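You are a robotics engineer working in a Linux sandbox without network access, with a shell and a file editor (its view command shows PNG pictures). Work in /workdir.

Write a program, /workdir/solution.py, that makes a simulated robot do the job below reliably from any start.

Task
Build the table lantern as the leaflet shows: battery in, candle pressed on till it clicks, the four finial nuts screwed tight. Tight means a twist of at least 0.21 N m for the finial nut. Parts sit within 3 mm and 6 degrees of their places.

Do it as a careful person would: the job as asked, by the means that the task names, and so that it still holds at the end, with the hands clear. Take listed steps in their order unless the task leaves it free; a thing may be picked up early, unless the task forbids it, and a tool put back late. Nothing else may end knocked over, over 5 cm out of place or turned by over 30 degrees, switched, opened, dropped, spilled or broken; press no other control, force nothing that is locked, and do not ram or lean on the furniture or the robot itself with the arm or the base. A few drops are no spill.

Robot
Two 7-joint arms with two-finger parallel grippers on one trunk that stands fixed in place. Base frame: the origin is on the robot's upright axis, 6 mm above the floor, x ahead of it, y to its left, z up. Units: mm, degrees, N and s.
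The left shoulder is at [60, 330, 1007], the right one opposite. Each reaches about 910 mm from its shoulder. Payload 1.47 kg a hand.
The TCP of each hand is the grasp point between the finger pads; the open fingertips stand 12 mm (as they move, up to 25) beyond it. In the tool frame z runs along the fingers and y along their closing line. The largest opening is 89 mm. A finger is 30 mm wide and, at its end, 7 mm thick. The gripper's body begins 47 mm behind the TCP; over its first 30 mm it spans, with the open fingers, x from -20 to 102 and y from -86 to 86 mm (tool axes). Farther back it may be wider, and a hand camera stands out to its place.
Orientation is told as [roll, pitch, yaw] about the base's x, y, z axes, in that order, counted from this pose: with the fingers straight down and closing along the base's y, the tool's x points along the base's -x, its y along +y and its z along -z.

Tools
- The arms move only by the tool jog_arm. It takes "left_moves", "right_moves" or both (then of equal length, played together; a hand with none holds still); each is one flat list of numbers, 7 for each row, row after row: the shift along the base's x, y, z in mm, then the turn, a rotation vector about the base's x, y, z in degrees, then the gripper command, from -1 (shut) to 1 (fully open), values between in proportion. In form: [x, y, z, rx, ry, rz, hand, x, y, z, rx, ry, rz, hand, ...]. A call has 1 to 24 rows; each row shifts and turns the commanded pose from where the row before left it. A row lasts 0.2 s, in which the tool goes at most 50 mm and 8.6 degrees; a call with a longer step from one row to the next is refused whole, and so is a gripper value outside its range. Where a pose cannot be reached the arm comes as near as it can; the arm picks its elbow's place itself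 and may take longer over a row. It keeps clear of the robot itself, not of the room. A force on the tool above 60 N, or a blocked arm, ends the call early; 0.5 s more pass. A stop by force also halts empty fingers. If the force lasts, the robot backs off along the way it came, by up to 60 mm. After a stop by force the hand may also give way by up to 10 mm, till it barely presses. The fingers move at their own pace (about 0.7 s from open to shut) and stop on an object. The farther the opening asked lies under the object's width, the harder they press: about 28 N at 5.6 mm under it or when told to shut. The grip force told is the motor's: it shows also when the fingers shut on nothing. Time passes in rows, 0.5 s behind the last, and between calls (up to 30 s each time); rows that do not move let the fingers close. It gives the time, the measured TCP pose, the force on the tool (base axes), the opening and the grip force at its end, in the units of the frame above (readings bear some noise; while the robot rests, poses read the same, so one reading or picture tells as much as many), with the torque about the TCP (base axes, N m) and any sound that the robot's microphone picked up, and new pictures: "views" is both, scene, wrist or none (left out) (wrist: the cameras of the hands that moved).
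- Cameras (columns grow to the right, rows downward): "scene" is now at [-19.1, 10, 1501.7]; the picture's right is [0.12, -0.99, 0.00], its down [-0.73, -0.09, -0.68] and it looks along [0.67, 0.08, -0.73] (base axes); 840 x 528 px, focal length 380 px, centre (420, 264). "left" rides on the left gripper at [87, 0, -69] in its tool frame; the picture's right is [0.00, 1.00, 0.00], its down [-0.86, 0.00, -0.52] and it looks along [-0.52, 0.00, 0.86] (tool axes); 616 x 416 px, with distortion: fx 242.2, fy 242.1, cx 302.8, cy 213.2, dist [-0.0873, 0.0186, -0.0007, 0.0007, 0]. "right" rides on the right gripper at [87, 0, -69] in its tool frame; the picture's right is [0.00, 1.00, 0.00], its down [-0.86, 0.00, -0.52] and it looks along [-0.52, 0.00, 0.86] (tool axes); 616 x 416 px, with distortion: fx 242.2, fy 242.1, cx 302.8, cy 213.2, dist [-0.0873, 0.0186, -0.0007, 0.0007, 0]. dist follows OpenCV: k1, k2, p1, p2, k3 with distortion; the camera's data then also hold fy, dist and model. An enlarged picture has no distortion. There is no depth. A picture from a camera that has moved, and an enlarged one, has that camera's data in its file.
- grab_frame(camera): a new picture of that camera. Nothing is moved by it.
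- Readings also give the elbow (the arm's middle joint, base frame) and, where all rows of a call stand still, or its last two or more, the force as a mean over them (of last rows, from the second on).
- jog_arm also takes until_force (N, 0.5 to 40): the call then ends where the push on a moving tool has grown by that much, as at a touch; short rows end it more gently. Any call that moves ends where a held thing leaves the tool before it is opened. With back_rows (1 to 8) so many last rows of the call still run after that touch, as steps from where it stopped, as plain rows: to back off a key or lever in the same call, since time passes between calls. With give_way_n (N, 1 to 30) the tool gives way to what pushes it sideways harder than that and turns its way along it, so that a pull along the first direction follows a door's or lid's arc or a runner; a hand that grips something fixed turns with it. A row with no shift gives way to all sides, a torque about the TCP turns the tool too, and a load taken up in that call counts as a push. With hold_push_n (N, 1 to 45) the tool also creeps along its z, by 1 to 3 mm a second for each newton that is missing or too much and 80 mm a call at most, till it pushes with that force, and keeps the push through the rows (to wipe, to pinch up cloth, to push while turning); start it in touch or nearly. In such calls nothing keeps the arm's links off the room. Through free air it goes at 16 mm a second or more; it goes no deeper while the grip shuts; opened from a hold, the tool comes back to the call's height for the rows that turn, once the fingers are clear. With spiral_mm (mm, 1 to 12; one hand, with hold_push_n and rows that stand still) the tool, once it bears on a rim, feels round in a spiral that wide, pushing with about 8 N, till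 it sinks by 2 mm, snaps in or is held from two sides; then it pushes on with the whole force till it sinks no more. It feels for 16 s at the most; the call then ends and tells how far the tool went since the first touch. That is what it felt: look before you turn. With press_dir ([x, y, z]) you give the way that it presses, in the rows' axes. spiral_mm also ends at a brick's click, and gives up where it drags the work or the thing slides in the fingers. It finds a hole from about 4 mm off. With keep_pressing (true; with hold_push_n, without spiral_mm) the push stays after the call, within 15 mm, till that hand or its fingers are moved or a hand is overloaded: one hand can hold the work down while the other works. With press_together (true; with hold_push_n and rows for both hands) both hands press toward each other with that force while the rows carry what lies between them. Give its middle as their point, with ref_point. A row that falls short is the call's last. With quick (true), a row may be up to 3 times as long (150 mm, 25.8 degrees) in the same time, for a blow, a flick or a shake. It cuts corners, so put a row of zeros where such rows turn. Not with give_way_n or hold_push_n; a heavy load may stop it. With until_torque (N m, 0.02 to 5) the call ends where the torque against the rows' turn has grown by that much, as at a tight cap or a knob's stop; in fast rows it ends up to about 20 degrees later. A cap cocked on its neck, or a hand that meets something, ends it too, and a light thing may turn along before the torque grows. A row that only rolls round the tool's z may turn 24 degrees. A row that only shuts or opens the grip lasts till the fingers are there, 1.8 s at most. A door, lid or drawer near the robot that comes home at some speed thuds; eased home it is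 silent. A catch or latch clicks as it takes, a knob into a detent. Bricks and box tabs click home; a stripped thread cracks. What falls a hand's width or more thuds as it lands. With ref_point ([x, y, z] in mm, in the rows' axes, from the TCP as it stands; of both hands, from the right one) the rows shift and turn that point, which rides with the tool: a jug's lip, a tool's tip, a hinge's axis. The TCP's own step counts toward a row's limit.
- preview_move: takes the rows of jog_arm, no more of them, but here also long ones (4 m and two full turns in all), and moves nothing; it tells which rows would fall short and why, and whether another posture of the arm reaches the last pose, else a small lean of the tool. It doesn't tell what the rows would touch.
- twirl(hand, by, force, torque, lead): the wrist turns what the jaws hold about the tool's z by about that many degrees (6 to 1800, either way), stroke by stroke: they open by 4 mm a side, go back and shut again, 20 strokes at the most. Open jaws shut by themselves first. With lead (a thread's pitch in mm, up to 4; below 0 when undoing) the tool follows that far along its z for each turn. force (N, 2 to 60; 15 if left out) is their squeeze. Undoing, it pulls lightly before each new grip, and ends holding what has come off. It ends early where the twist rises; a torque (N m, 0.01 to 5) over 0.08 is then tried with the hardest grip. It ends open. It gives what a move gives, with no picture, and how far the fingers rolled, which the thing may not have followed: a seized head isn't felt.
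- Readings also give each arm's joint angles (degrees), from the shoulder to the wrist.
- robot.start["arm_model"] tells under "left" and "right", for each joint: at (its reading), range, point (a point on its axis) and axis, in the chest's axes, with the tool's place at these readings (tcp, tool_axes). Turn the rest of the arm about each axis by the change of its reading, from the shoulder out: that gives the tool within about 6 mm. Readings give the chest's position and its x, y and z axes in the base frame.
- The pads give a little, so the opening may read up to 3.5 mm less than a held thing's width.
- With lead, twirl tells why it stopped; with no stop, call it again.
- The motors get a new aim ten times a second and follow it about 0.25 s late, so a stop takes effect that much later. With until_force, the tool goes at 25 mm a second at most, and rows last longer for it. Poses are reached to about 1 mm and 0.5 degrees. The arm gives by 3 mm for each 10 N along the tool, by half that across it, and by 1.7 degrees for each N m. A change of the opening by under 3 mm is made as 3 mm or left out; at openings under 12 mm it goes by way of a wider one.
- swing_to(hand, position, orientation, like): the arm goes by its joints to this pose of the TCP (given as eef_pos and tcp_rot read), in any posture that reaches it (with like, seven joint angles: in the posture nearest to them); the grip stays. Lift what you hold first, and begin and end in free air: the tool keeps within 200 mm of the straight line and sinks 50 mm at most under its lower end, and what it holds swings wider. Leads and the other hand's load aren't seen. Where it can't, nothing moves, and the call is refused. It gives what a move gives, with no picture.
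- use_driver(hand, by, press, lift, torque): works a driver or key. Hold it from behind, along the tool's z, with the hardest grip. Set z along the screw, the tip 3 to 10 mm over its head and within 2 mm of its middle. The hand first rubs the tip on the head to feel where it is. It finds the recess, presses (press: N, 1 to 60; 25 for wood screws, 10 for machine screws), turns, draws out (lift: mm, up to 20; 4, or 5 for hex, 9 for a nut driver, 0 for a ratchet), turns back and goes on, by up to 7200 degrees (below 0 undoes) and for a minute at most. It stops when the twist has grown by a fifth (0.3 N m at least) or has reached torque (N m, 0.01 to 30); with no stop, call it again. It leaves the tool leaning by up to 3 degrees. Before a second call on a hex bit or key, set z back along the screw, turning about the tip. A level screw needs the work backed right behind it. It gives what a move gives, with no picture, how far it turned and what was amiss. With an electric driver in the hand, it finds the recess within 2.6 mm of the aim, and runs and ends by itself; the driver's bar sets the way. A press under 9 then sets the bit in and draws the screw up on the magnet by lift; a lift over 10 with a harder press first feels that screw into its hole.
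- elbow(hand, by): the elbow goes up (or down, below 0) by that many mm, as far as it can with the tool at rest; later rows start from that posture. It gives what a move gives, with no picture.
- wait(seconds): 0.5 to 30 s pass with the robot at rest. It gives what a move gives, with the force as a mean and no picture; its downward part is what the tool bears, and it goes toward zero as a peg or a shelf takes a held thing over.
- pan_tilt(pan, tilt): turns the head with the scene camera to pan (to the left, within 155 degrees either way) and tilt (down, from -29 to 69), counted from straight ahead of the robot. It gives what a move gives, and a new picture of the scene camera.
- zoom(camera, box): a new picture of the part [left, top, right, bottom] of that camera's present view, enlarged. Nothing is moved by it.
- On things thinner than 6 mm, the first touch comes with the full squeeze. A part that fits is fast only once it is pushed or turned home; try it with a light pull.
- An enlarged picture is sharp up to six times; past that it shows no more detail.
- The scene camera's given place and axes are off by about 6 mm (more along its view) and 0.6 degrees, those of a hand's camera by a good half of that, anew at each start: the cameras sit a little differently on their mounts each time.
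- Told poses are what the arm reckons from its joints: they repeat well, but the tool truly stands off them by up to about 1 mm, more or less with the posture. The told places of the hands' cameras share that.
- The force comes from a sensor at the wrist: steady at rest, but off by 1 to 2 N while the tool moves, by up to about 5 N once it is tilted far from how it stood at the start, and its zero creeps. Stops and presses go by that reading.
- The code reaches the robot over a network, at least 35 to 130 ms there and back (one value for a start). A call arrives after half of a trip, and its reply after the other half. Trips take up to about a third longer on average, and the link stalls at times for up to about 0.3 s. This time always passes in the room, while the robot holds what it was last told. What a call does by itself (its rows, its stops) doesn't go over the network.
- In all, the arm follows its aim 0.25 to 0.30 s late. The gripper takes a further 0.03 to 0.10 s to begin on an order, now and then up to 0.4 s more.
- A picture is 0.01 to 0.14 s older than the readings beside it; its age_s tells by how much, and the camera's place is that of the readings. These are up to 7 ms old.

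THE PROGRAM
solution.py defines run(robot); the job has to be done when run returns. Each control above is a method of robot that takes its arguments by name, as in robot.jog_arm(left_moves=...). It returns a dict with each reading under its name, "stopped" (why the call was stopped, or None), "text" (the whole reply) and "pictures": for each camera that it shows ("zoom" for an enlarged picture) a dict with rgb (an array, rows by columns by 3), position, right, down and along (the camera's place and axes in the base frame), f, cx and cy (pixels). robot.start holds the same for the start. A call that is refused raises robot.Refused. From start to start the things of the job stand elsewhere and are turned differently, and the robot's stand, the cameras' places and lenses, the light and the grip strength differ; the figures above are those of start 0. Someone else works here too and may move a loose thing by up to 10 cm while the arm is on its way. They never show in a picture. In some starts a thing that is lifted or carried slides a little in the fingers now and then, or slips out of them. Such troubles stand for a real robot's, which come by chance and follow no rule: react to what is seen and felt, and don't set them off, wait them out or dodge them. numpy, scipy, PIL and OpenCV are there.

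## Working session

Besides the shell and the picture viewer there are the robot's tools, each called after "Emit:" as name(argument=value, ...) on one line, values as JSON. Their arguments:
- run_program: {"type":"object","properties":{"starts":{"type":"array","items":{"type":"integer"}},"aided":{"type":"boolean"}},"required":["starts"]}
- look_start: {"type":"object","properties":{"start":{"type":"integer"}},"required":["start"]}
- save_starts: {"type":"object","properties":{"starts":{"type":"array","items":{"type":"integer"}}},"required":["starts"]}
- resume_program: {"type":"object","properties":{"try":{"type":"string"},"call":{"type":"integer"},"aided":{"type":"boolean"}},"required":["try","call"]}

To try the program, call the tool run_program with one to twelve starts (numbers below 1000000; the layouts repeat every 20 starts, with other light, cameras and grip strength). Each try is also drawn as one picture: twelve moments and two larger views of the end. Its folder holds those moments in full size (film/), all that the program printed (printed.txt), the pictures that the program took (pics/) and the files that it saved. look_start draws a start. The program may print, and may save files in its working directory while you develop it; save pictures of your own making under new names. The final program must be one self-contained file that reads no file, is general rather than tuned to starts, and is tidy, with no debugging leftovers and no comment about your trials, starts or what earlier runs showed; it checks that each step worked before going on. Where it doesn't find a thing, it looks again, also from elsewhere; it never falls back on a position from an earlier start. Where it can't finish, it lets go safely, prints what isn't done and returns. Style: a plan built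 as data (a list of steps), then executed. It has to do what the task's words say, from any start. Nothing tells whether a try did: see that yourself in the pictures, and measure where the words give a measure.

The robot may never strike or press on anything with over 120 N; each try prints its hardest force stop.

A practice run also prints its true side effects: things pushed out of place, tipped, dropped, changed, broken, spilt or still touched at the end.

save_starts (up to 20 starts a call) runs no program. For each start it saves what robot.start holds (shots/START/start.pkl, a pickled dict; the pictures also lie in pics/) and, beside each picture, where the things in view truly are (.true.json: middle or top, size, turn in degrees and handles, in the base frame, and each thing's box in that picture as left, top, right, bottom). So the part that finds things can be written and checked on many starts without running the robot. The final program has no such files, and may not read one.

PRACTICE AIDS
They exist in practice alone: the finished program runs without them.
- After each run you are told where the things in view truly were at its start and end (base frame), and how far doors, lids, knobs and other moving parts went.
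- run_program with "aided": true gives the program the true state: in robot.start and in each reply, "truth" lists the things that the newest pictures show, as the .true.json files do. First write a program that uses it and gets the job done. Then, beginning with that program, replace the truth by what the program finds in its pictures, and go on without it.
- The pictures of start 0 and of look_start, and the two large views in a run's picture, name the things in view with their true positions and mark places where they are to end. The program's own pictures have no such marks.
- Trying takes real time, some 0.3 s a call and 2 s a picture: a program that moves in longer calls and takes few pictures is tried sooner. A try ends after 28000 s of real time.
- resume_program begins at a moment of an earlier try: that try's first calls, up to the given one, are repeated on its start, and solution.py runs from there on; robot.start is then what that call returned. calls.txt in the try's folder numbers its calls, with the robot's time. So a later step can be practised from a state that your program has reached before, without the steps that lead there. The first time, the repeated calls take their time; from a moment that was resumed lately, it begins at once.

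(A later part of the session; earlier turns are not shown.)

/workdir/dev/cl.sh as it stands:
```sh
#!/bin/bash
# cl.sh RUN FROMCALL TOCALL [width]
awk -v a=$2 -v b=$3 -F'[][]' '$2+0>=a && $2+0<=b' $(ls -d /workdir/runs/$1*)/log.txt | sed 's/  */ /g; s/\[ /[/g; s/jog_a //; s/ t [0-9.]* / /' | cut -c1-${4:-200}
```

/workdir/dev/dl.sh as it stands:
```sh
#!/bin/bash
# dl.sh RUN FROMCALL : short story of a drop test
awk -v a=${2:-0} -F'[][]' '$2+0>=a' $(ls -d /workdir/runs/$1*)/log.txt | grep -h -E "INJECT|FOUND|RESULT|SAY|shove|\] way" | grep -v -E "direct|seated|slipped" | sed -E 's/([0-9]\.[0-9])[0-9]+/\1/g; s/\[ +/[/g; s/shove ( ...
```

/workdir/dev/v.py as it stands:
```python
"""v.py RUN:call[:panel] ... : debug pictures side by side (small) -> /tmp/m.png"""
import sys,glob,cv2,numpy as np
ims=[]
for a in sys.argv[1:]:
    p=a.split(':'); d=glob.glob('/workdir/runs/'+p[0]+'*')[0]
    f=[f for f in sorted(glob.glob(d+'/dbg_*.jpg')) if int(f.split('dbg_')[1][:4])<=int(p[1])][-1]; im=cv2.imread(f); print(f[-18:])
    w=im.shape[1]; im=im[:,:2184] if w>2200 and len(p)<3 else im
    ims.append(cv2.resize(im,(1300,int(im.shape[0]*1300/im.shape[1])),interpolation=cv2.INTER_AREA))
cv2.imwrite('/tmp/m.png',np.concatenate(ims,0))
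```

View /tmp/m.png

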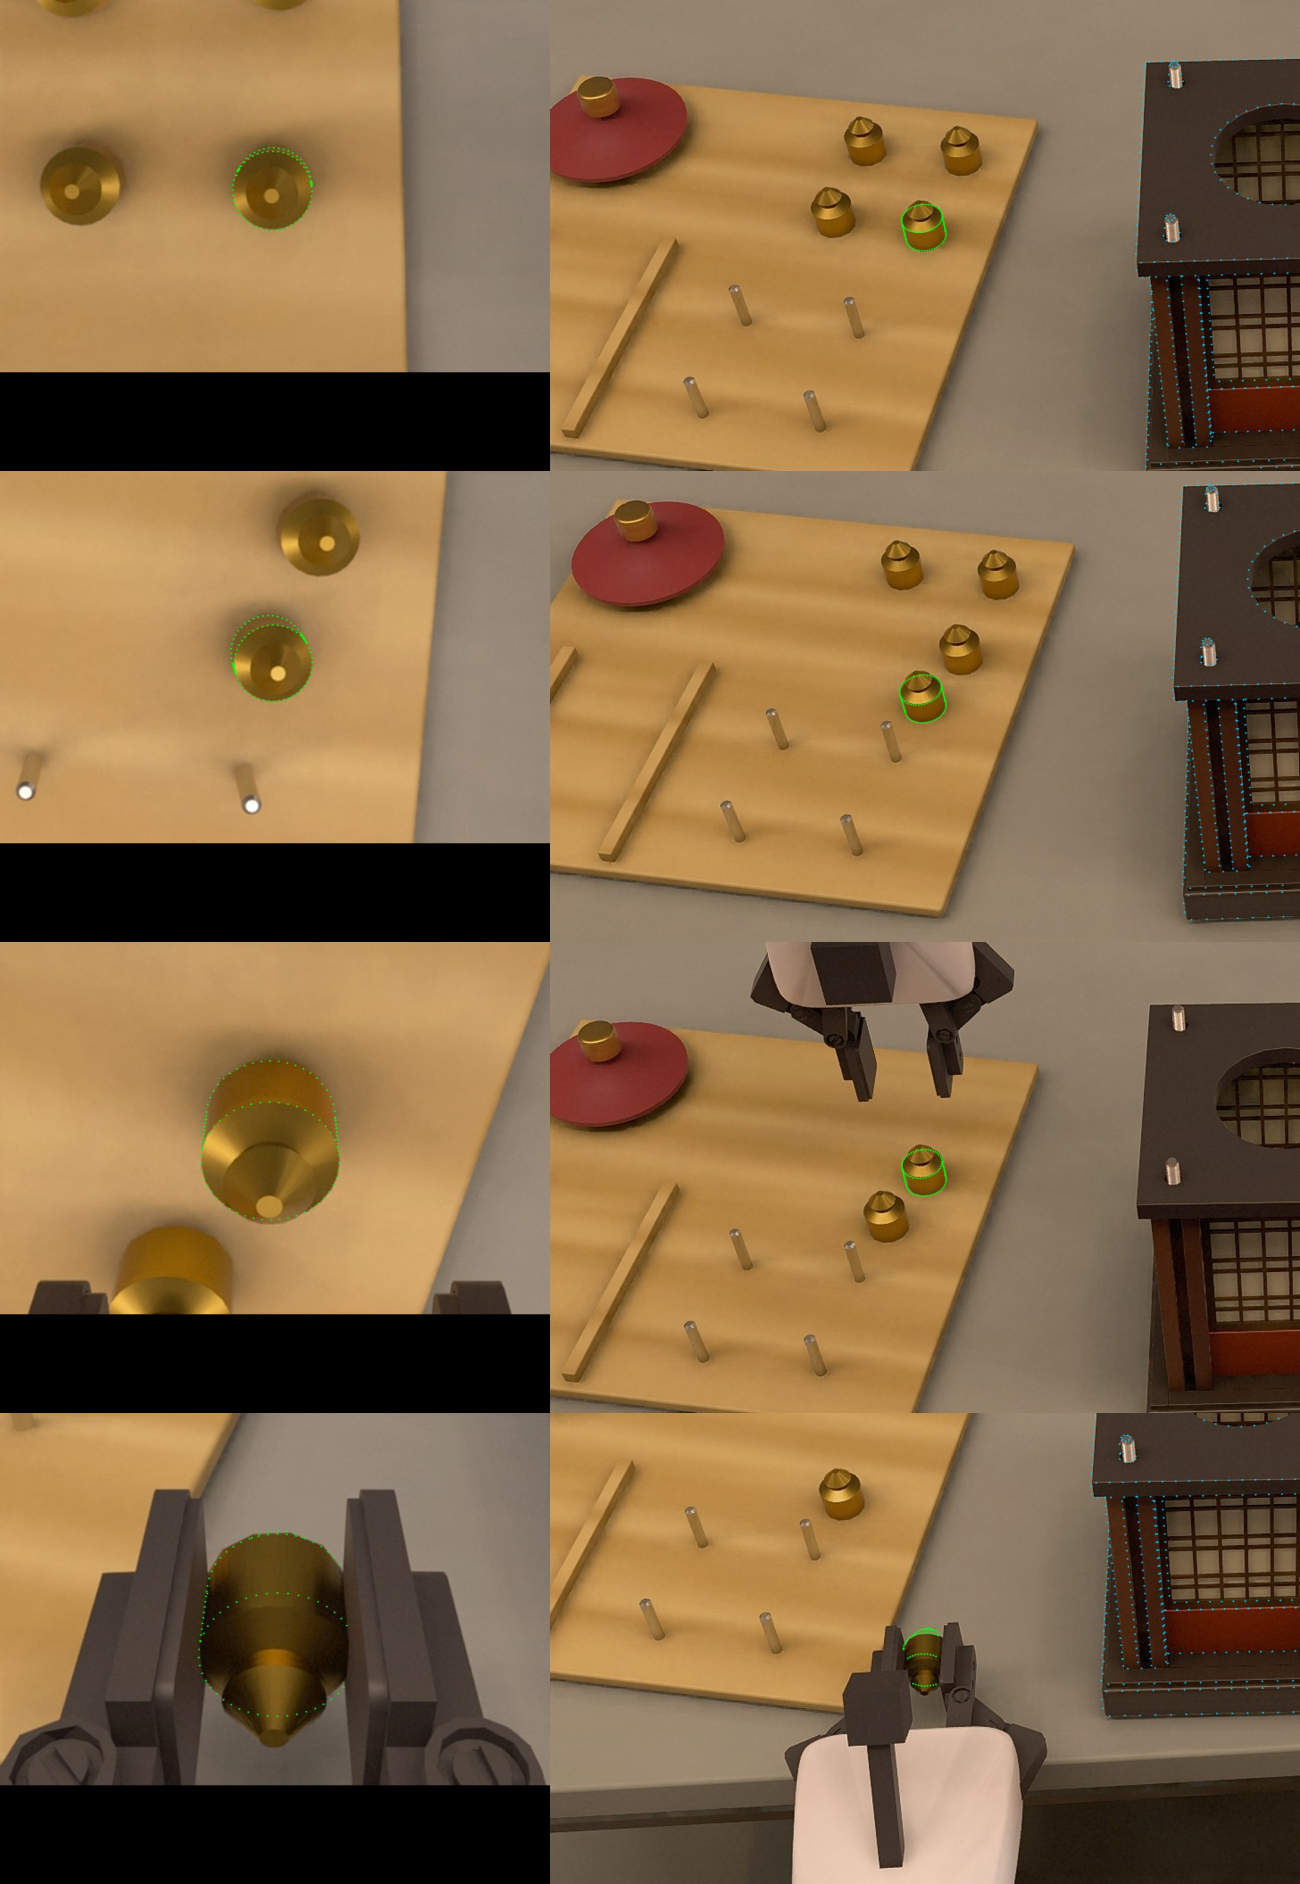

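```bash
cd /workdir/dev; cat src/30_vision.py; sed -n '/^class Body/,$p' src/10_geometry.py
```

```text
# ---------------------------------------------------------------- seeing: edge search and edge fit

SHAPE_ERROR = 0.15
TINTS = np.array([[1, 1, 1], [1.5, 0, -1.5], [-1, 2, -1]]).T / 3    # brightness, red against blue, green against both


class View:
    """An enlarged (undistorted) picture. Its true pose is told pose, then mount error, then the arm's sag."""

    def __init__(self, picture, mount, screens=()):
        self.told = camera_pose(picture)
        self.mount, self.sag, self.screens = mount, Unknown(), list(screens)
        self.focal = picture["f"]
        self.centre = np.array([picture["cx"], picture["cy"]]) - 0.5
        self.rgb = np.asarray(picture["rgb"], np.float32)
        self.size = np.array(self.rgb.shape[1::-1])
        self.tones = np.log(self.rgb + 30)
        smooth = cv2.GaussianBlur(self.tones, (0, 0), 1.0)
        self.grain = max(0.0025, float(np.median(norm(smooth[:, 2:] - smooth[:, :-2], axis=2))) / 2)
        self.depth, self.oddness, self._maps = None, None, {}

    @property
    def pose(self):
        return self.told @ self.mount.pose @ self.sag.pose

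    def pixels(self, points):
        seen = carry(inv(self.pose), points)
        return self.centre + self.focal * seen[..., :2] / np.maximum(seen[..., 2:], 1.0)

    def scale(self, point):
        """Pixels for each mm at this point."""
        return self.focal / max(carry(inv(self.pose), point)[2], 30.0)

    def inside(self, pixels, margin=3):
        return ((pixels > margin) & (pixels < self.size - 1 - margin)).all(-1)

    def normals(self, points, tangents):
        along = self.pixels(points + 0.1 * tangents) - self.pixels(points)
        return along[:, ::-1] * (1, -1) / np.maximum(norm(along, axis=1, keepdims=True), 1e-9)

    def facing(self, body, most=3000, framed=False):
        """At most so many of the body's edge rows, in its own frame, that it does not hide itself."""
        eye = carry(inv(body.pose), self.pose[:3, 3])
        rows = body.shape.outline(eye)
        rows = rows[rows[:, 6] > 0]
        if framed:
            rows = rows[self.inside(self.pixels(carry(body.pose, rows[:, :3])))]
        rows = rows[::1 + len(rows) // most]
        return rows[~body.shape.hides(rows[:, :3], eye, -0.25)]

    def unhidden(self, body, rows, others):
        points, eye = carry(body.pose, rows[:, :3]), self.pose[:3, 3]
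        hidden = np.zeros(len(rows), bool)
        for other in others:
            if other is not body:
                hidden |= other.hides(points, eye, -0.25)
        for screen in self.screens:
            hidden |= screen.hides(points, eye, 0.0)
        return rows[~hidden]

    def visible(self, body, others=()):
        """The body's edge rows that are in the picture and that nothing known hides."""
        return self.unhidden(body, self.facing(body, framed=True), others)

    def edges_near(self, points, tangents, reach):
        """Along each point's normal: the normal, and the places and strengths of the four strongest edges."""
        centres, normals = self.pixels(points), self.normals(points, tangents)
        offsets = np.arange(-np.ceil(reach) - 3, np.ceil(reach) + 3.1, 0.5, dtype=np.float32)
        profile = 0
        for side in (-2.4, -1.2, 0, 1.2, 2.4):
            spots = (centres + side * normals[:, ::-1] * (1, -1))[:, None] + offsets[:, None] * normals[:, None]
            profile = profile + cv2.remap(self.rgb, spots.astype(np.float32), None, cv2.INTER_LINEAR,
                                          borderMode=cv2.BORDER_REPLICATE) / 5
        profile = cv2.GaussianBlur(profile, (9, 1), 1.5)
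        level = (profile[:, 2:] + profile[:, :-2]) / 2 + 30
        slope = norm(profile[:, 2:] - profile[:, :-2], axis=2)
        before, here, after = slope[:, :-2], slope[:, 1:-1], slope[:, 2:]
        contrast = np.where((here > before) & (here >= after), here / level.mean(2)[:, 1:-1], 0)
        places = offsets[2:-2] + 0.25 * (before - after) / np.minimum(before - 2 * here + after, -1e-9)
        best = np.argsort(-contrast, axis=1)[:, :4]
        contrast, places = np.take_along_axis(contrast, best, 1), np.take_along_axis(places, best, 1)
        strength = contrast ** 2 / (contrast ** 2 + (4 * self.grain) ** 2)
        strength *= np.sqrt(contrast / np.maximum(contrast[:, :1], 1e-9))
        return normals, (normals * centres).sum(1, keepdims=True) + places, strength

    def edge_maps(self, slack):
        """For twelve directions of the normal: how clear an edge lies within slack pixels."""
        slack = int(np.clip(round(slack), 1, 12))
        if slack not in self._maps:
            smooth = cv2.GaussianBlur(self.tones, (0, 0), 1.0)
            across, down = (cv2.Sobel(smooth, -1, *order, scale=1 / 8) for order in ((1, 0), (0, 1)))
            xx, xy, yy = (cv2.GaussianBlur((a * b).sum(2), (0, 0), 1.0)
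                          for a, b in ((across, across), (across, down), (down, down)))
            energy = xx + yy + (4 * self.grain) ** 2
            disc = cv2.getStructuringElement(cv2.MORPH_ELLIPSE, (2 * slack - 1,) * 2)
            maps = []
            for angle in np.arange(12) * np.pi / 6:
                match = np.maximum(((xx - yy) * np.cos(angle) + 2 * xy * np.sin(angle)) / energy, 0) ** 3
                maps.append(cv2.GaussianBlur(cv2.dilate(match.astype(np.float32), disc), (0, 0), 0.5 * slack))
            self._maps[slack] = np.array(maps)
        return self._maps[slack]

    def compare(self, things):
        """Notes for each pixel how far away the known things are, and how unlike their face there it looks (0 to 1)."""
        tints = cv2.resize(self.tones, None, fx=0.5, fy=0.5, interpolation=cv2.INTER_AREA) @ TINTS
        lines, columns = np.indices(tints.shape[:2])
        rays = np.dstack([(np.dstack([columns, lines]) * 2 + 0.5 - self.centre) / self.focal, np.ones(lines.shape)]) @ self.pose[:3, :3].T
        depths = np.array([thing.hits(self.pose[:3, 3], rays.reshape(-1, 3)).reshape(lines.shape) for thing in [*things, *self.screens]])
        depth = np.nan_to_num(depths.min(0), posinf=0)
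        faces = 3 * depths.argmin(0) + np.abs(np.cross(*np.gradient(rays * depth[..., None], axis=(0, 1)))).argmax(-1)
        oddness = np.full(lines.shape, 9.0)
        for face in np.unique(faces[depth > 0]):
            mask = (faces == face) & (depth > 0)
            near = cv2.dilate(mask.astype(np.uint8), np.ones((3, 3))) > 0
            usual = np.median(tints[mask], axis=0)
            spread = 1.5 * np.median(np.abs(tints[mask] - usual), axis=0) + (0.05, 0.012, 0.008)
            oddness[near] = np.minimum(oddness[near], norm((tints[near] - usual) / spread, axis=1))
        self.depth, self.oddness = depth, np.clip(oddness / 3 - 0.6, 0, 1)

    def strangeness(self, points):
        """The oddness at the points; nan where they are not in sight."""
        pixels = self.pixels(points)
        columns, lines = (pixels * self.inside(pixels)[:, None] / 2 + 0.25).astype(int).T
        seen = self.inside(pixels) & (carry(inv(self.pose), points)[:, 2] < self.depth[lines, columns] + 2)
        return np.where(seen, self.oddness[lines, columns], np.nan)


def camera_pose(picture):
    pose = shift(*picture["position"])
    pose[:3, :3] = Rotation.from_matrix(np.c_[picture["right"], picture["down"], picture["along"]]).as_matrix()
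    return pose


def edge_match(view, maps, body, shifts, others):
    """How much of the body's edges the picture shows at each of its shifts, and how much there is to show."""
    whole = view.facing(body, most=400)
    rows = view.unhidden(body, whole, others)
    points = carry(body.pose, rows[:, :3])
    normals = view.normals(points, rows[:, 3:6] @ body.pose[:3, :3].T)
    bins = np.round(np.arctan2(normals[:, 1], normals[:, 0]) * 12 / np.pi).astype(int) % 12
    pixels = view.pixels(points + shifts[:, None])
    framed = view.inside(pixels, 0)
    columns, lines = np.moveaxis(np.round(pixels * framed[..., None]).astype(int), -1, 0)
    return np.where(framed, maps[bins, lines, columns], 0.25) @ rows[:, 6], max(rows[:, 6].sum(), 0.5 * whole[:, 6].sum())


def search(views, shape, poses, reach, pitch, others=(), keep=4, admit=None):
    """The best matches, as (score, pose), among the given poses shifted level by up to reach (x and y).

    admit tells at which of some places the shape's middle may be."""
    reach = np.broadcast_to(reach, 2)
    counts = np.ceil(reach / (12 * pitch)).astype(int)
    half = reach / counts
    xs, ys = (np.arange(-round(h / pitch), round(h / pitch) + 1) * pitch for h in half)
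    grid = np.array([(x, y, 0) for x in xs for y in ys])
    tiles = [(2 * np.array(cell) + 1) * half - reach for cell in np.ndindex(*counts)]
    maps = [view.edge_maps((0.7 * pitch + view.sag.spread[0] / 2) * view.scale(poses[0][:3, 3])) for view in views]
    matches = []
    for pose, tile in itertools.product(poses, tiles):
        body = Body(shape, shift(*tile) @ pose)
        shifts = grid[admit(body.middle + grid)] if admit else grid
        if len(shifts):
            shown, whole = zip(*(edge_match(*sight, body, shifts, others) for sight in zip(views, maps)))
            scores = sum(shown) / sum(whole)
            matches += [(scores[index], shift(*shifts[index]) @ body.pose) for index in np.argsort(-scores)[:6]]
    best = []
    for score, pose in sorted(matches, key=lambda match: -match[0]):
        if len(best) < keep and all(shape.apart(pose, other) > 3 * pitch for _, other in best):
            best.append((score, pose))
    return best


def fit(views, bodies, others=(), slack=3.0, cameras=()):
    """Adjusts the bodies, the views' sags and the given cameras' mounts till the bodies' edges lie on the pictures'."""
    unknowns = {id(u): u for u in [*bodies, *(c.mount for c in cameras), *(v.sag for v in views)] if u.spread.any()}
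    slots = {key: slice(6 * i, 6 * i + 6) for i, key in enumerate(unknowns)}
    weights = block_diag(*(u.weights for u in unknowns.values()))
    for share in (1, 0.55, 0.3, 0.15, 0.08, 0):
        sightings = []
        for view, body in itertools.product(views, bodies):
            rows = view.visible(body, [*bodies, *others])
            if len(rows) >= 4:
                points = carry(body.pose, rows[:, :3])
                blur = max(0.8, share * slack * view.scale(points.mean(0)))
                found = view.edges_near(points, rows[:, 3:6] @ body.pose[:3, :3].T, min(2.5 * blur, 40))
                sightings.append((view, body, rows, blur, *found))
        for _ in range(4):
            matrix = weights.copy()
            vector = -weights @ np.concatenate([to_vector(inv(u.prior) @ u.pose) for u in unknowns.values()])
            for view, body, rows, blur, normals, places, strength in sightings:
                relative = inv(view.pose) @ body.pose
                seen = carry(relative, rows[:, :3])
                flat = seen[:, :2] / seen[:, 2:]
                misses = places - (normals * (view.centre + view.focal * flat)).sum(1, keepdims=True)
                likely = strength * np.exp(-0.5 * (misses / blur) ** 2)
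                likely /= likely.sum(1, keepdims=True) + 0.15
                miss = (likely * misses).sum(1) / np.maximum(likely.sum(1), 1e-9)
                variance = (0.5 * blur) ** 2 + (SHAPE_ERROR * view.focal / seen[:, 2]) ** 2
                weight = rows[:, 6] * likely.sum(1) / (1 + len(rows) / 30) / variance
                pull = view.focal / seen[:, 2:] * np.c_[normals, -(normals * flat).sum(1)]
                jacobian = np.zeros((len(rows), len(weights)))
                of_camera = -np.einsum("ni,nij->nj", pull, lever(seen))
                of_body = np.einsum("ni,nij->nj", pull @ relative[:3, :3], lever(rows[:, :3]))
                for unknown, block in ((body, of_body), (view.mount, of_camera), (view.sag, of_camera)):
                    if id(unknown) in slots:
                        jacobian[:, slots[id(unknown)]] = block
                matrix += jacobian.T @ (weight[:, None] * jacobian)
                vector += jacobian.T @ (weight * miss)
            change = np.linalg.solve(matrix, vector)
            for key, unknown in unknowns.items():
                unknown.pose = unknown.pose @ from_vector(change[slots[key]])


def support(views, body, others=(), least=0.25):
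    """The share of the body's visible edges that the pictures confirm; low where under least of it is in view."""
    confirmed, expected, whole = 0.0, 0.0, 0.0
    for view in views:
        rows = view.visible(body, others)
        whole = max(whole, view.facing(body)[:, 6].sum())
        if len(rows) >= 4:
            points = carry(body.pose, rows[:, :3])
            leeway = max(1.0, 0.35 * view.scale(points.mean(0)))
            normals, places, strength = view.edges_near(points, rows[:, 3:6] @ body.pose[:3, :3].T, 2 * leeway)
            misses = places - (normals * view.pixels(points)).sum(1, keepdims=True)
            confirmed += rows[:, 6] @ (strength * np.exp(-0.5 * (misses / leeway) ** 2)).max(1)
            expected += rows[:, 6].sum()
    return confirmed / max(expected, least * whole, 1e-9)


def fit_best(views, body, starts, others, spread, slack, pivot=(0, 0, 0)):
    """Fits the body from each of the starts and keeps the best, in doubt the nearest; returns its support."""
    others, trials = [other for other in others if other is not body], []
    for start in starts:
        trial = Body(body.shape, start).expect(spread, pivot)
        fit(views, [trial], others, slack=slack)
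        share = support(views, trial, others)
        trials.append((share - 0.004 * min(body.shape.apart(trial.pose, body.pose), 10), share, trial.pose))
        for view in views:
            view.sag.pose = view.sag.prior
    _, share, body.pose = max(trials, key=lambda trial: trial[0])
    return share


def track(views, body, others, reach, swing, spread, rises=(0,)):
    """Looks for the body within reach mm and swing degrees of its pose and moves it to the best match.

    Returns the support for that match."""
    pitch = float(np.clip(reach / 8, 1, 3))
    step = np.degrees(3 * pitch / norm(np.ptp(body.corners[:, :2], axis=0)))
    angles = np.linspace(-swing, swing, 1 + 2 * int(np.ceil(swing / step)))
    poses = [shift(*body.middle + rise * UP) @ turn(z=angle) @ shift(*-body.middle) @ body.pose
             for angle in angles for rise in rises]
    matches = search(views, body.shape, poses, reach, pitch, [other for other in others if other is not body], keep=2)
    starts = [body.pose] + [pose for score, pose in matches if score > 0.8 * matches[0][0]]
    return fit_best(views, body, starts, others, spread, 1.5 * pitch)


def strange_room(views, corner, size, cell):
    """For each cell of a room: how well the views agree that something unknown is in it."""
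    cells = np.moveaxis(np.indices(np.round(size / cell).astype(int)), 0, -1)
    votes = np.array([view.strangeness(corner + cell * cells.reshape(-1, 3)) for view in views])
    count = np.isfinite(votes).sum(0)
    room = np.nansum(votes, 0) / (count + 0.5) + np.nan_to_num(votes, nan=1).min(0) * (count > 1)
    return room.reshape(cells.shape[:3]) / 2


def fill_room(views, shape, corner, size, cell, breed, tries=1200):
    """Poses at which the shape fills out something unknown in this room, the best first.

    They are found by random descent; with breed, the worse tries start anew from the better ones."""
    room, dice, middle = strange_room(views, corner, size, cell), np.random.default_rng(0), shape.corners.mean(0)
    skin, half = dice.choice(shape.skin, 60, replace=False) - middle, shape.corners[-1] - middle
    probes = np.r_[skin * (1 / cell - 0.5 / half), skin * (1 / cell + 2.5 / half)]
    weights = np.repeat([1, -0.5], len(skin)) / len(skin)
    chances = (room ** 3 / (gaussian_filter(room ** 3, 5) + 0.01)).ravel() + 1e-12
    places = np.transpose(np.unravel_index(dice.choice(room.size, tries, p=chances / chances.sum()), room.shape)) * 1.0
    turns = Rotation.from_euler("xyz", np.c_[90 * dice.integers(4, size=(tries, 2)), dice.uniform(0, 360, tries)], degrees=True).as_matrix()
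    for stride, blur in ((4, 2.0), (2.5, 1.4), (1.5, 1.0), (0.8, 0.7), (0.4, 0.5)):
        blurred, scores = gaussian_filter(room, blur), np.full(tries, -1.0)
        for _ in range(25):
            moves = dice.normal(0, stride, (2, tries, 3)) * dice.integers(2, size=(2, tries, 3))
            new_places, new_turns = places + moves[0], Rotation.from_rotvec(moves[1] * cell / norm(half)).as_matrix() @ turns
            spots = (new_turns @ probes.T + new_places[..., None]).transpose(1, 0, 2)
            new_scores = map_coordinates(blurred, spots, order=0) @ weights
            better = new_scores > scores
            places[better], turns[better], scores[better] = new_places[better], new_turns[better], new_scores[better]
        order = np.repeat(np.argsort(-scores), 1 + breed)[:tries]
        places, turns, scores = places[order], turns[order], scores[order]
    for place, rotation in zip(places[scores > 0.1], turns):
        yield np.r_[np.c_[rotation, corner + cell * place - rotation @ middle], np.eye(4)[3:]]


def distinct(shape, poses, gap, keep):
    """Bodies at the first of the poses that stick out of each other by more than the gap."""
    bodies = []
    for pose in poses:
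        if len(bodies) < keep and all(other.gaps(carry(pose, shape.skin[::3])).max() > gap for other in bodies):
            bodies.append(Body(shape, pose))
    return bodies
class Body(Unknown):
    """A shape at a pose in the base frame."""

    def __init__(self, shape, pose, spread=(0,) * 6):
        super().__init__(pose, spread)
        self.shape = shape

    @property
    def place(self):
        return self.pose[:3, 3]

    @property
    def corners(self):
        return carry(self.pose, self.shape.corners)

    @property
    def middle(self):
        return self.corners.mean(0)

    def gaps(self, points):
        return self.shape.gaps(carry(inv(self.pose), points))

    def gap(self, others, enough=30.0):
        """The distance to the nearest of the other bodies, if it is less than enough."""
        gap, low, high = enough, self.corners.min(0), self.corners.max(0)
        for other, corners in ((other, other.corners) for other in others if gap > 0):
            if (np.maximum(low - corners.max(0), corners.min(0) - high) > gap).any():
                continue
            for a, b in ((self, other), (other, self)):
                points = carry(inv(b.pose) @ a.pose, a.shape.skin)
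                near = ((points > b.shape.corners[0] - gap) & (points < b.shape.corners[-1] + gap)).all(1)
                if near.any():
                    gap = min(gap, b.shape.gaps(points[near]).min())
        return gap

    def hides(self, points, eye, grow):
        back = inv(self.pose)
        return self.shape.hides(carry(back, points), carry(back, eye), grow)

    def hits(self, points, rays, grow=0.0):
        return self.shape.hits(carry(inv(self.pose), points), rays @ self.pose[:3, :3], grow)
```

```bash
cd /workdir/dev; cat replay.py; ./dl.sh 064_start25 | tail; ./cl.sh 064_start25 0 9999 160 | grep -E "SAY|STEP" | tail -8; sed -n '/def gaps/,/^$/p' src/10_geometry.py | head -40
```

```text
"""python3 replay.py RUN [STEP [UNTIL]]: replays a recorded try offline with the present source (pictures go to /tmp/rp)"""
import glob,sys,os,pickle,numpy as np,cv2
here=os.path.dirname(os.path.abspath(__file__))
for f in sorted(glob.glob(here+'/src/*.py'))+[here+'/t_dev.py']: exec(compile(open(f).read(),f,'exec'))
class Diverged(BaseException): pass
def records(run):
    with open(run+'/rec.pkl','rb') as f:
        while True:
            try: yield pickle.load(f)
            except EOFError: return
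def unpack(r):
    if 'pictures' in r: r['pictures']={k:{**v,'rgb':cv2.imdecode(v['rgb'],1)} for k,v in r['pictures'].items()}
    return r
class Replay:
    class Refused(Exception): pass
    def __init__(s,run,skip=0):
        s.it=records(run); s.start=unpack(next(s.it)[2])
        for _ in range(skip): s.start={**s.start,**{k:v for k,v in next(s.it)[2].items() if k!='pictures'}}
    def __getattr__(s,name):
        def call(**kw):
            n,k,r=next(s.it,(None,None,None)); _N[0]+=1
            if n!=name or k.get('camera')!=kw.get('camera'): raise Diverged('%d: recorded %s, asked %s'%(_N[0],n,name))
            if 'refused' in r: raise s.Refused(r['refused'])
            if VERBOSE: _note(name,k,r)
            return unpack(r)
        return call
VERBOSE=False
def rundir(name): return glob.glob(here+'/../runs/'+name+'*')[0]
def restore(name,step):
    run_=rundir(name); cfg=pickle.load(open(run_+'/cfg.pkl','rb'))
    def count(p):
        u=_U(open(p,'rb')); u.link=None; return u.load()[0]
    path=run_+'/state_%02d.pkl'%step
    return Replay(run_,count(path)-(count(cfg['state']) if cfg.get('state') else 0)),path
def scratch():
    os.makedirs('/tmp/rp',exist_ok=True); os.chdir('/tmp/rp')
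    for f in glob.glob('*'): os.remove(f)
if __name__=='__main__':
    a=sys.argv[1:]; step=int(a[1]) if len(a)>1 else 0
    robot,path=restore(a[0],step); scratch()
    try: _main(robot,{'state':path,'until':int(a[2]) if len(a)>2 else step+1})
    except Diverged as e: log('DIVERGED',e)
[650] shove r44 8.0 15 0.0 21.4
[717] shove r0 137.1 30 0.0 23.5
[760] shove r0 98.0 15 0.0 24.3
[974] SAY 3: the is nowhere to be found
[979] SAY Not done: 3; 4; 1; 2; 3; 4; top frame; finial nut 1 tight; finial nut 2 tight; f
[431] STEP 8 post 4 cpu 72 real 784 MB 335
[469] STEP 9 skirt board 1 cpu 86 real 893 MB 335
[512] STEP 10 skirt board 2 cpu 91 real 970 MB 335
[549] STEP 11 skirt board 3 cpu 96 real 1044 MB 335
[561] SAY skirt board 3: the skirt board has slipped out of the fingers
[614] SAY skirt board 3: the skirt board has slipped out of the fingers
[974] SAY skirt board 3: the skirt board is nowhere to be found
[979] SAY Not done: skirt board 3; skirt board 4; lattice panel 1; lattice panel 2; lattice panel 3; lattice panel 4; top frame; finial nut 1 tight; finial nut 
    def gaps(self, points):
        """Each point's distance from the solids."""
        gaps = np.full(len(points), np.inf)
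        for low, high in self.boxes:
            gaps = np.minimum(gaps, np.linalg.norm(np.maximum(np.maximum(low - points, points - high), 0), axis=1))
        for x, y, radius, bottom, top in self.drums:
            across = np.maximum(np.hypot(points[:, 0] - x, points[:, 1] - y) - radius, 0)
            gaps = np.minimum(gaps, np.hypot(across, np.maximum(np.maximum(bottom - points[:, 2], points[:, 2] - top), 0)))
        return gaps

    def gaps(self, points):
        return self.shape.gaps(carry(inv(self.pose), points))
```

```bash
cd /workdir/dev; ./cl.sh 064_start25 549 830 200 | grep -E "best|SAY|shove|push|way|track skirt" | awk '!/best body/ || $6>0.42' | cut -c1-170; python3 v.py 064_start25:650 064_start25:717 064_start25:760 064_start25:800; ls ../runs/064_start25*/ | grep -E "dbg_0(7[89]|8[01])"
```

```text
[549] best board 18 sup 0.90 [0.95 0. 0.86] moved [0.67 -1.08 -0.14 -1.04 0.1 -0.08]
[549] way right [-11. -0. 44.66 180. 0. 0. ] direct
[555] best board 7 sup 0.81 [0.79 0.83 0.66] moved [-0.02 0.41 -0.32 1.24 0.01 -0.34]
[561] SAY skirt board 3: the skirt board has slipped out of the fingers
[598] best body 7 sup 0.84 [0.82 0.72 0.7 0.88] moved [-2.49 -3.75 37.37 -162.03 -4.81 -2.51]
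[598] best body 7 sup 0.84 [0.82 0.71 0.7 0.88] moved [-5.46 -67.36 14.06 2.98 124.62 126.64]
[598] best body 7 sup 0.84 [0.81 0.7 0.7 0.88] moved [18.76 -67.42 22.41 2.75 132.01 118.75]
[598] best body 7 sup 0.51 [0.25 0. 0. 0.46] moved [-3.39 5.72 -0.71 2.84 -0.6 0.43]
[598] best body 1 sup 0.76 [0.87 0.66 0.68 0.59] moved [-0.29 -6.17 0.87 -9. -0.16 0.15]
[598] best body 1 sup 0.70 [0.71 0.39 0.51 0.54] moved [7.7 -0.8 -0.58 -0.9 -0.12 0.06]
[598] best body 1 sup 0.76 [0.75 0.71 0.72 0.62] moved [0.03 8.31 0.86 11.21 -0.01 0.06]
[602] best body 8 sup 0.83 [0.85 0.71 0.62 0.87] moved [-0.06 0.13 0.14 -0.38 -0.03 0. ]
[602] way right [-11. -0. 44.66 180. 0. 0. ] direct
[609] best board 7 sup 0.79 [0.71 0.63 0.44] moved [0.25 1.01 -0.79 1.19 -0. -0.01]
[614] SAY skirt board 3: the skirt board has slipped out of the fingers
[646] best body 7 sup 0.46 [0. 0.37 0.45 0.28] moved [-67.48 -0.03 17.07 7.74 109.28 -14.34]
[646] best body 7 sup 0.44 [0. 0.19 0.02 0.33] moved [10.44 39.88 -38.81 38.68 -22.67 10.29]
[646] best body 7 sup 0.79 [0.74 0.79 0.82 0.76] moved [-1.17 -5.89 -0. -1.15 -49.75 -160.72]
[646] best body 7 sup 0.56 [0.25 0.12 0.32 0.76] moved [2.83 -1.39 0.69 -0.08 -0.36 -0. ]
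[646] best body 7 sup 0.79 [0.74 0.79 0.82 0.76] moved [-3.51 15.46 17.26 14.97 -105.39 -135.75]
[650] best body 8 sup 0.77 [0.8 0.72 0.64 0.76] moved [-0.13 -0.34 0.03 -0.13 0.02 -0.01]
[650] push to [14.85 2.11 0. ] 65 1 0.0
[650] shove right 44 [668.42 -160.56 789.97 179.55 12.68 0. ] 8.078694731522146 15 0.0 21.43145397832575
[688] best body 7 sup 0.44 [0. 0.3 0.16 0.26] moved [-79.76 9.25 -23.12 50.67 6.49 164.76]
[688] best body 7 sup 0.46 [0. 0.51 0. 0.43] moved [69.98 -17.25 44.38 -2.31 -130.07 -29.88]
[688] best body 7 sup 0.79 [0.7 0.62 0.87 0.8 ] moved [-4.53 -37.32 20.61 -7.37 122.04 -126.24]
[688] best body 7 sup 0.79 [0.7 0.62 0.87 0.8 ] moved [-3.96 -44.02 31.53 -7.37 122.09 -126.19]
[688] best body 7 sup 0.79 [0.7 0.63 0.87 0.8 ] moved [6.35 -1.8 -6.27 -5.13 -9.38 -0.12]
[692] best body 8 sup 0.74 [0.85 0.5 0.51 0.77] moved [-0.07 -1.03 -0.08 -2.35 -0.11 -0.1 ]
[696] best body 8 sup 0.74 [0.84 0.51 0.55 0.77] moved [-0.06 -1.01 -0.08 -2.26 -0.11 -0.07]
[700] best body 8 sup 0.74 [0.85 0.51 0.51 0.77] moved [-0.07 -0.99 -0.09 -2.35 -0.1 -0.06]
[713] best body 7 sup 0.81 [0.63 0.58 0.85 0.84] moved [-1.99 8.03 8.46 89.1 5.06 4.02]
[713] best body 7 sup 0.56 [0.57 0. 0.31 0. ] moved [-5.54 8.92 38.16 144.27 -8.78 3.6 ]
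[713] best body 7 sup 0.78 [0.76 0. 0. 0. ] moved [-15.95 3.27 -11.5 -0.39 -8.3 0.59]
[713] best body 7 sup 0.81 [0.63 0.54 0.85 0.84] moved [39.48 -4.08 -4.43 -68.96 75.17 77.11]
[713] best body 7 sup 0.81 [0.63 0.54 0.85 0.84] moved [-3.93 62.53 16.25 95.97 5.07 4.93]
[713] best body 7 sup 0.81 [0.62 0.58 0.85 0.84] moved [8.33 59.39 16.26 -6.85 130.53 -117.3 ]
[713] best body 7 sup 0.81 [0.63 0.58 0.85 0.84] moved [6.14 -2.12 -6.21 -14.47 9.67 178.92]
[717] best body 8 sup 0.75 [0.81 0.61 0.52 0.84] moved [-0.11 -0.01 0.02 -0.44 -0.17 -0.02]
[717] push to [-22. 20.4 0. ] 80 10 0.0
[717] shove right 0 [774.96 -199.95 792.69 134.58 58.73 18.52] 137.1539688090371 30 0.0 23.55732589559352
[756] best body 7 sup 0.45 [0. 0. 0. 0.58] moved [-7.8 3.42 8.93 9.93 -0.65 2.84]
[756] best body 7 sup 0.54 [0.2 0.5 0.07 0.51] moved [8.62 -48.72 47.33 168.12 -1.74 -2.35]
[756] best body 7 sup 0.50 [0.23 0.43 0.18 0.38] moved [-2.35 4.24 -1.71 8.27 2.48 -3.88]
[756] best body 7 sup 0.68 [0.59 0.6 0.58 0.56] moved [16.36 -1.39 -21.71 19.46 -4.28 -178.57]
[760] best body 8 sup 0.76 [0.77 0.76 0.72 0.71] moved [-0.14 0.64 -0.2 -2.84 -0.16 -0.46]
[760] push to [-2.11 14.85 0. ] 65 2 0.0
[760] shove right 0 [731.2 -208.83 793.51 144.69 10.22 3.22] 98.07869473152215 15 0.0 24.375118529107
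[794] best body 7 sup 0.45 [0. 0.18 0.11 0.25] moved [33.97 -6.07 30.51 64.67 27.54 160.66]
[794] best body 7 sup 0.57 [0.49 0.71 0.67 0.49] moved [13.79 -43.42 12.85 -0.47 -115.44 130.06]
[794] best body 7 sup 0.64 [0.55 0.34 0.53 0.58] moved [16.9 52.27 13.82 112.61 -0.3 -4.15]
[794] best body 7 sup 0.67 [0.66 0.69 0.7 0.54] moved [-0.79 -6.89 30.44 179.39 1.18 11.97]
[798] best body 8 sup 0.64 [0.7 0.46 0.51 0.41] moved [0.13 -6.18 1.64 -6.27 -0.87 0.91]
[802] best body 8 sup 0.52 [0.55 0.2 0.15 0.44] moved [-1.43 -1.21 0.53 9.16 -0.98 -0.31]
[815] best body 7 sup 0.59 [0.43 0. 0.32 0. ] moved [-3.59 -4.35 -0.99 -6.98 0.21 -0.25]
[815] best body 7 sup 0.64 [0.57 0.56 0.4 0.7 ] moved [41.33 -42.8 -5.89 -4.66 -2.97 88.3 ]
[815] best body 7 sup 0.60 [0. 0. 0.62 0. ] moved [44.14 -3.35 2.21 -11. 4.34 178.54]
[815] best body 7 sup 0.67 [0.71 0. 0. 0.17] moved [35.85 3.86 -0.31 32.55 -8.33 4.06]
[815] best body 7 sup 0.56 [0.21 0.13 0.18 0.65] moved [3.29 5.75 -3.82 8.79 -0.06 -0.07]
[815] best body 7 sup 0.72 [0.45 0.38 0.52 0.71] moved [32.01 46.37 20.76 0.81 -126.89 127.01]
[815] best body 7 sup 0.55 [0.51 0.62 0.49 0.57] moved [2.15 -7.45 24.01 -7.95 175.39 20.64]
[819] best body 8 sup 0.65 [0.58 0.31 0.18 0.62] moved [0.02 3.46 2.17 -4.51 0.41 -5. ]
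/dbg_0650_best.jpg
/dbg_0717_best.jpg
/dbg_0760_best.jpg
/dbg_0798_best.jpg
dbg_0783_track.jpg
dbg_0794_best.jpg
dbg_0798_best.jpg
dbg_0802_best.jpg
dbg_0815_best.jpg
dbg_0819_best.jpg
```

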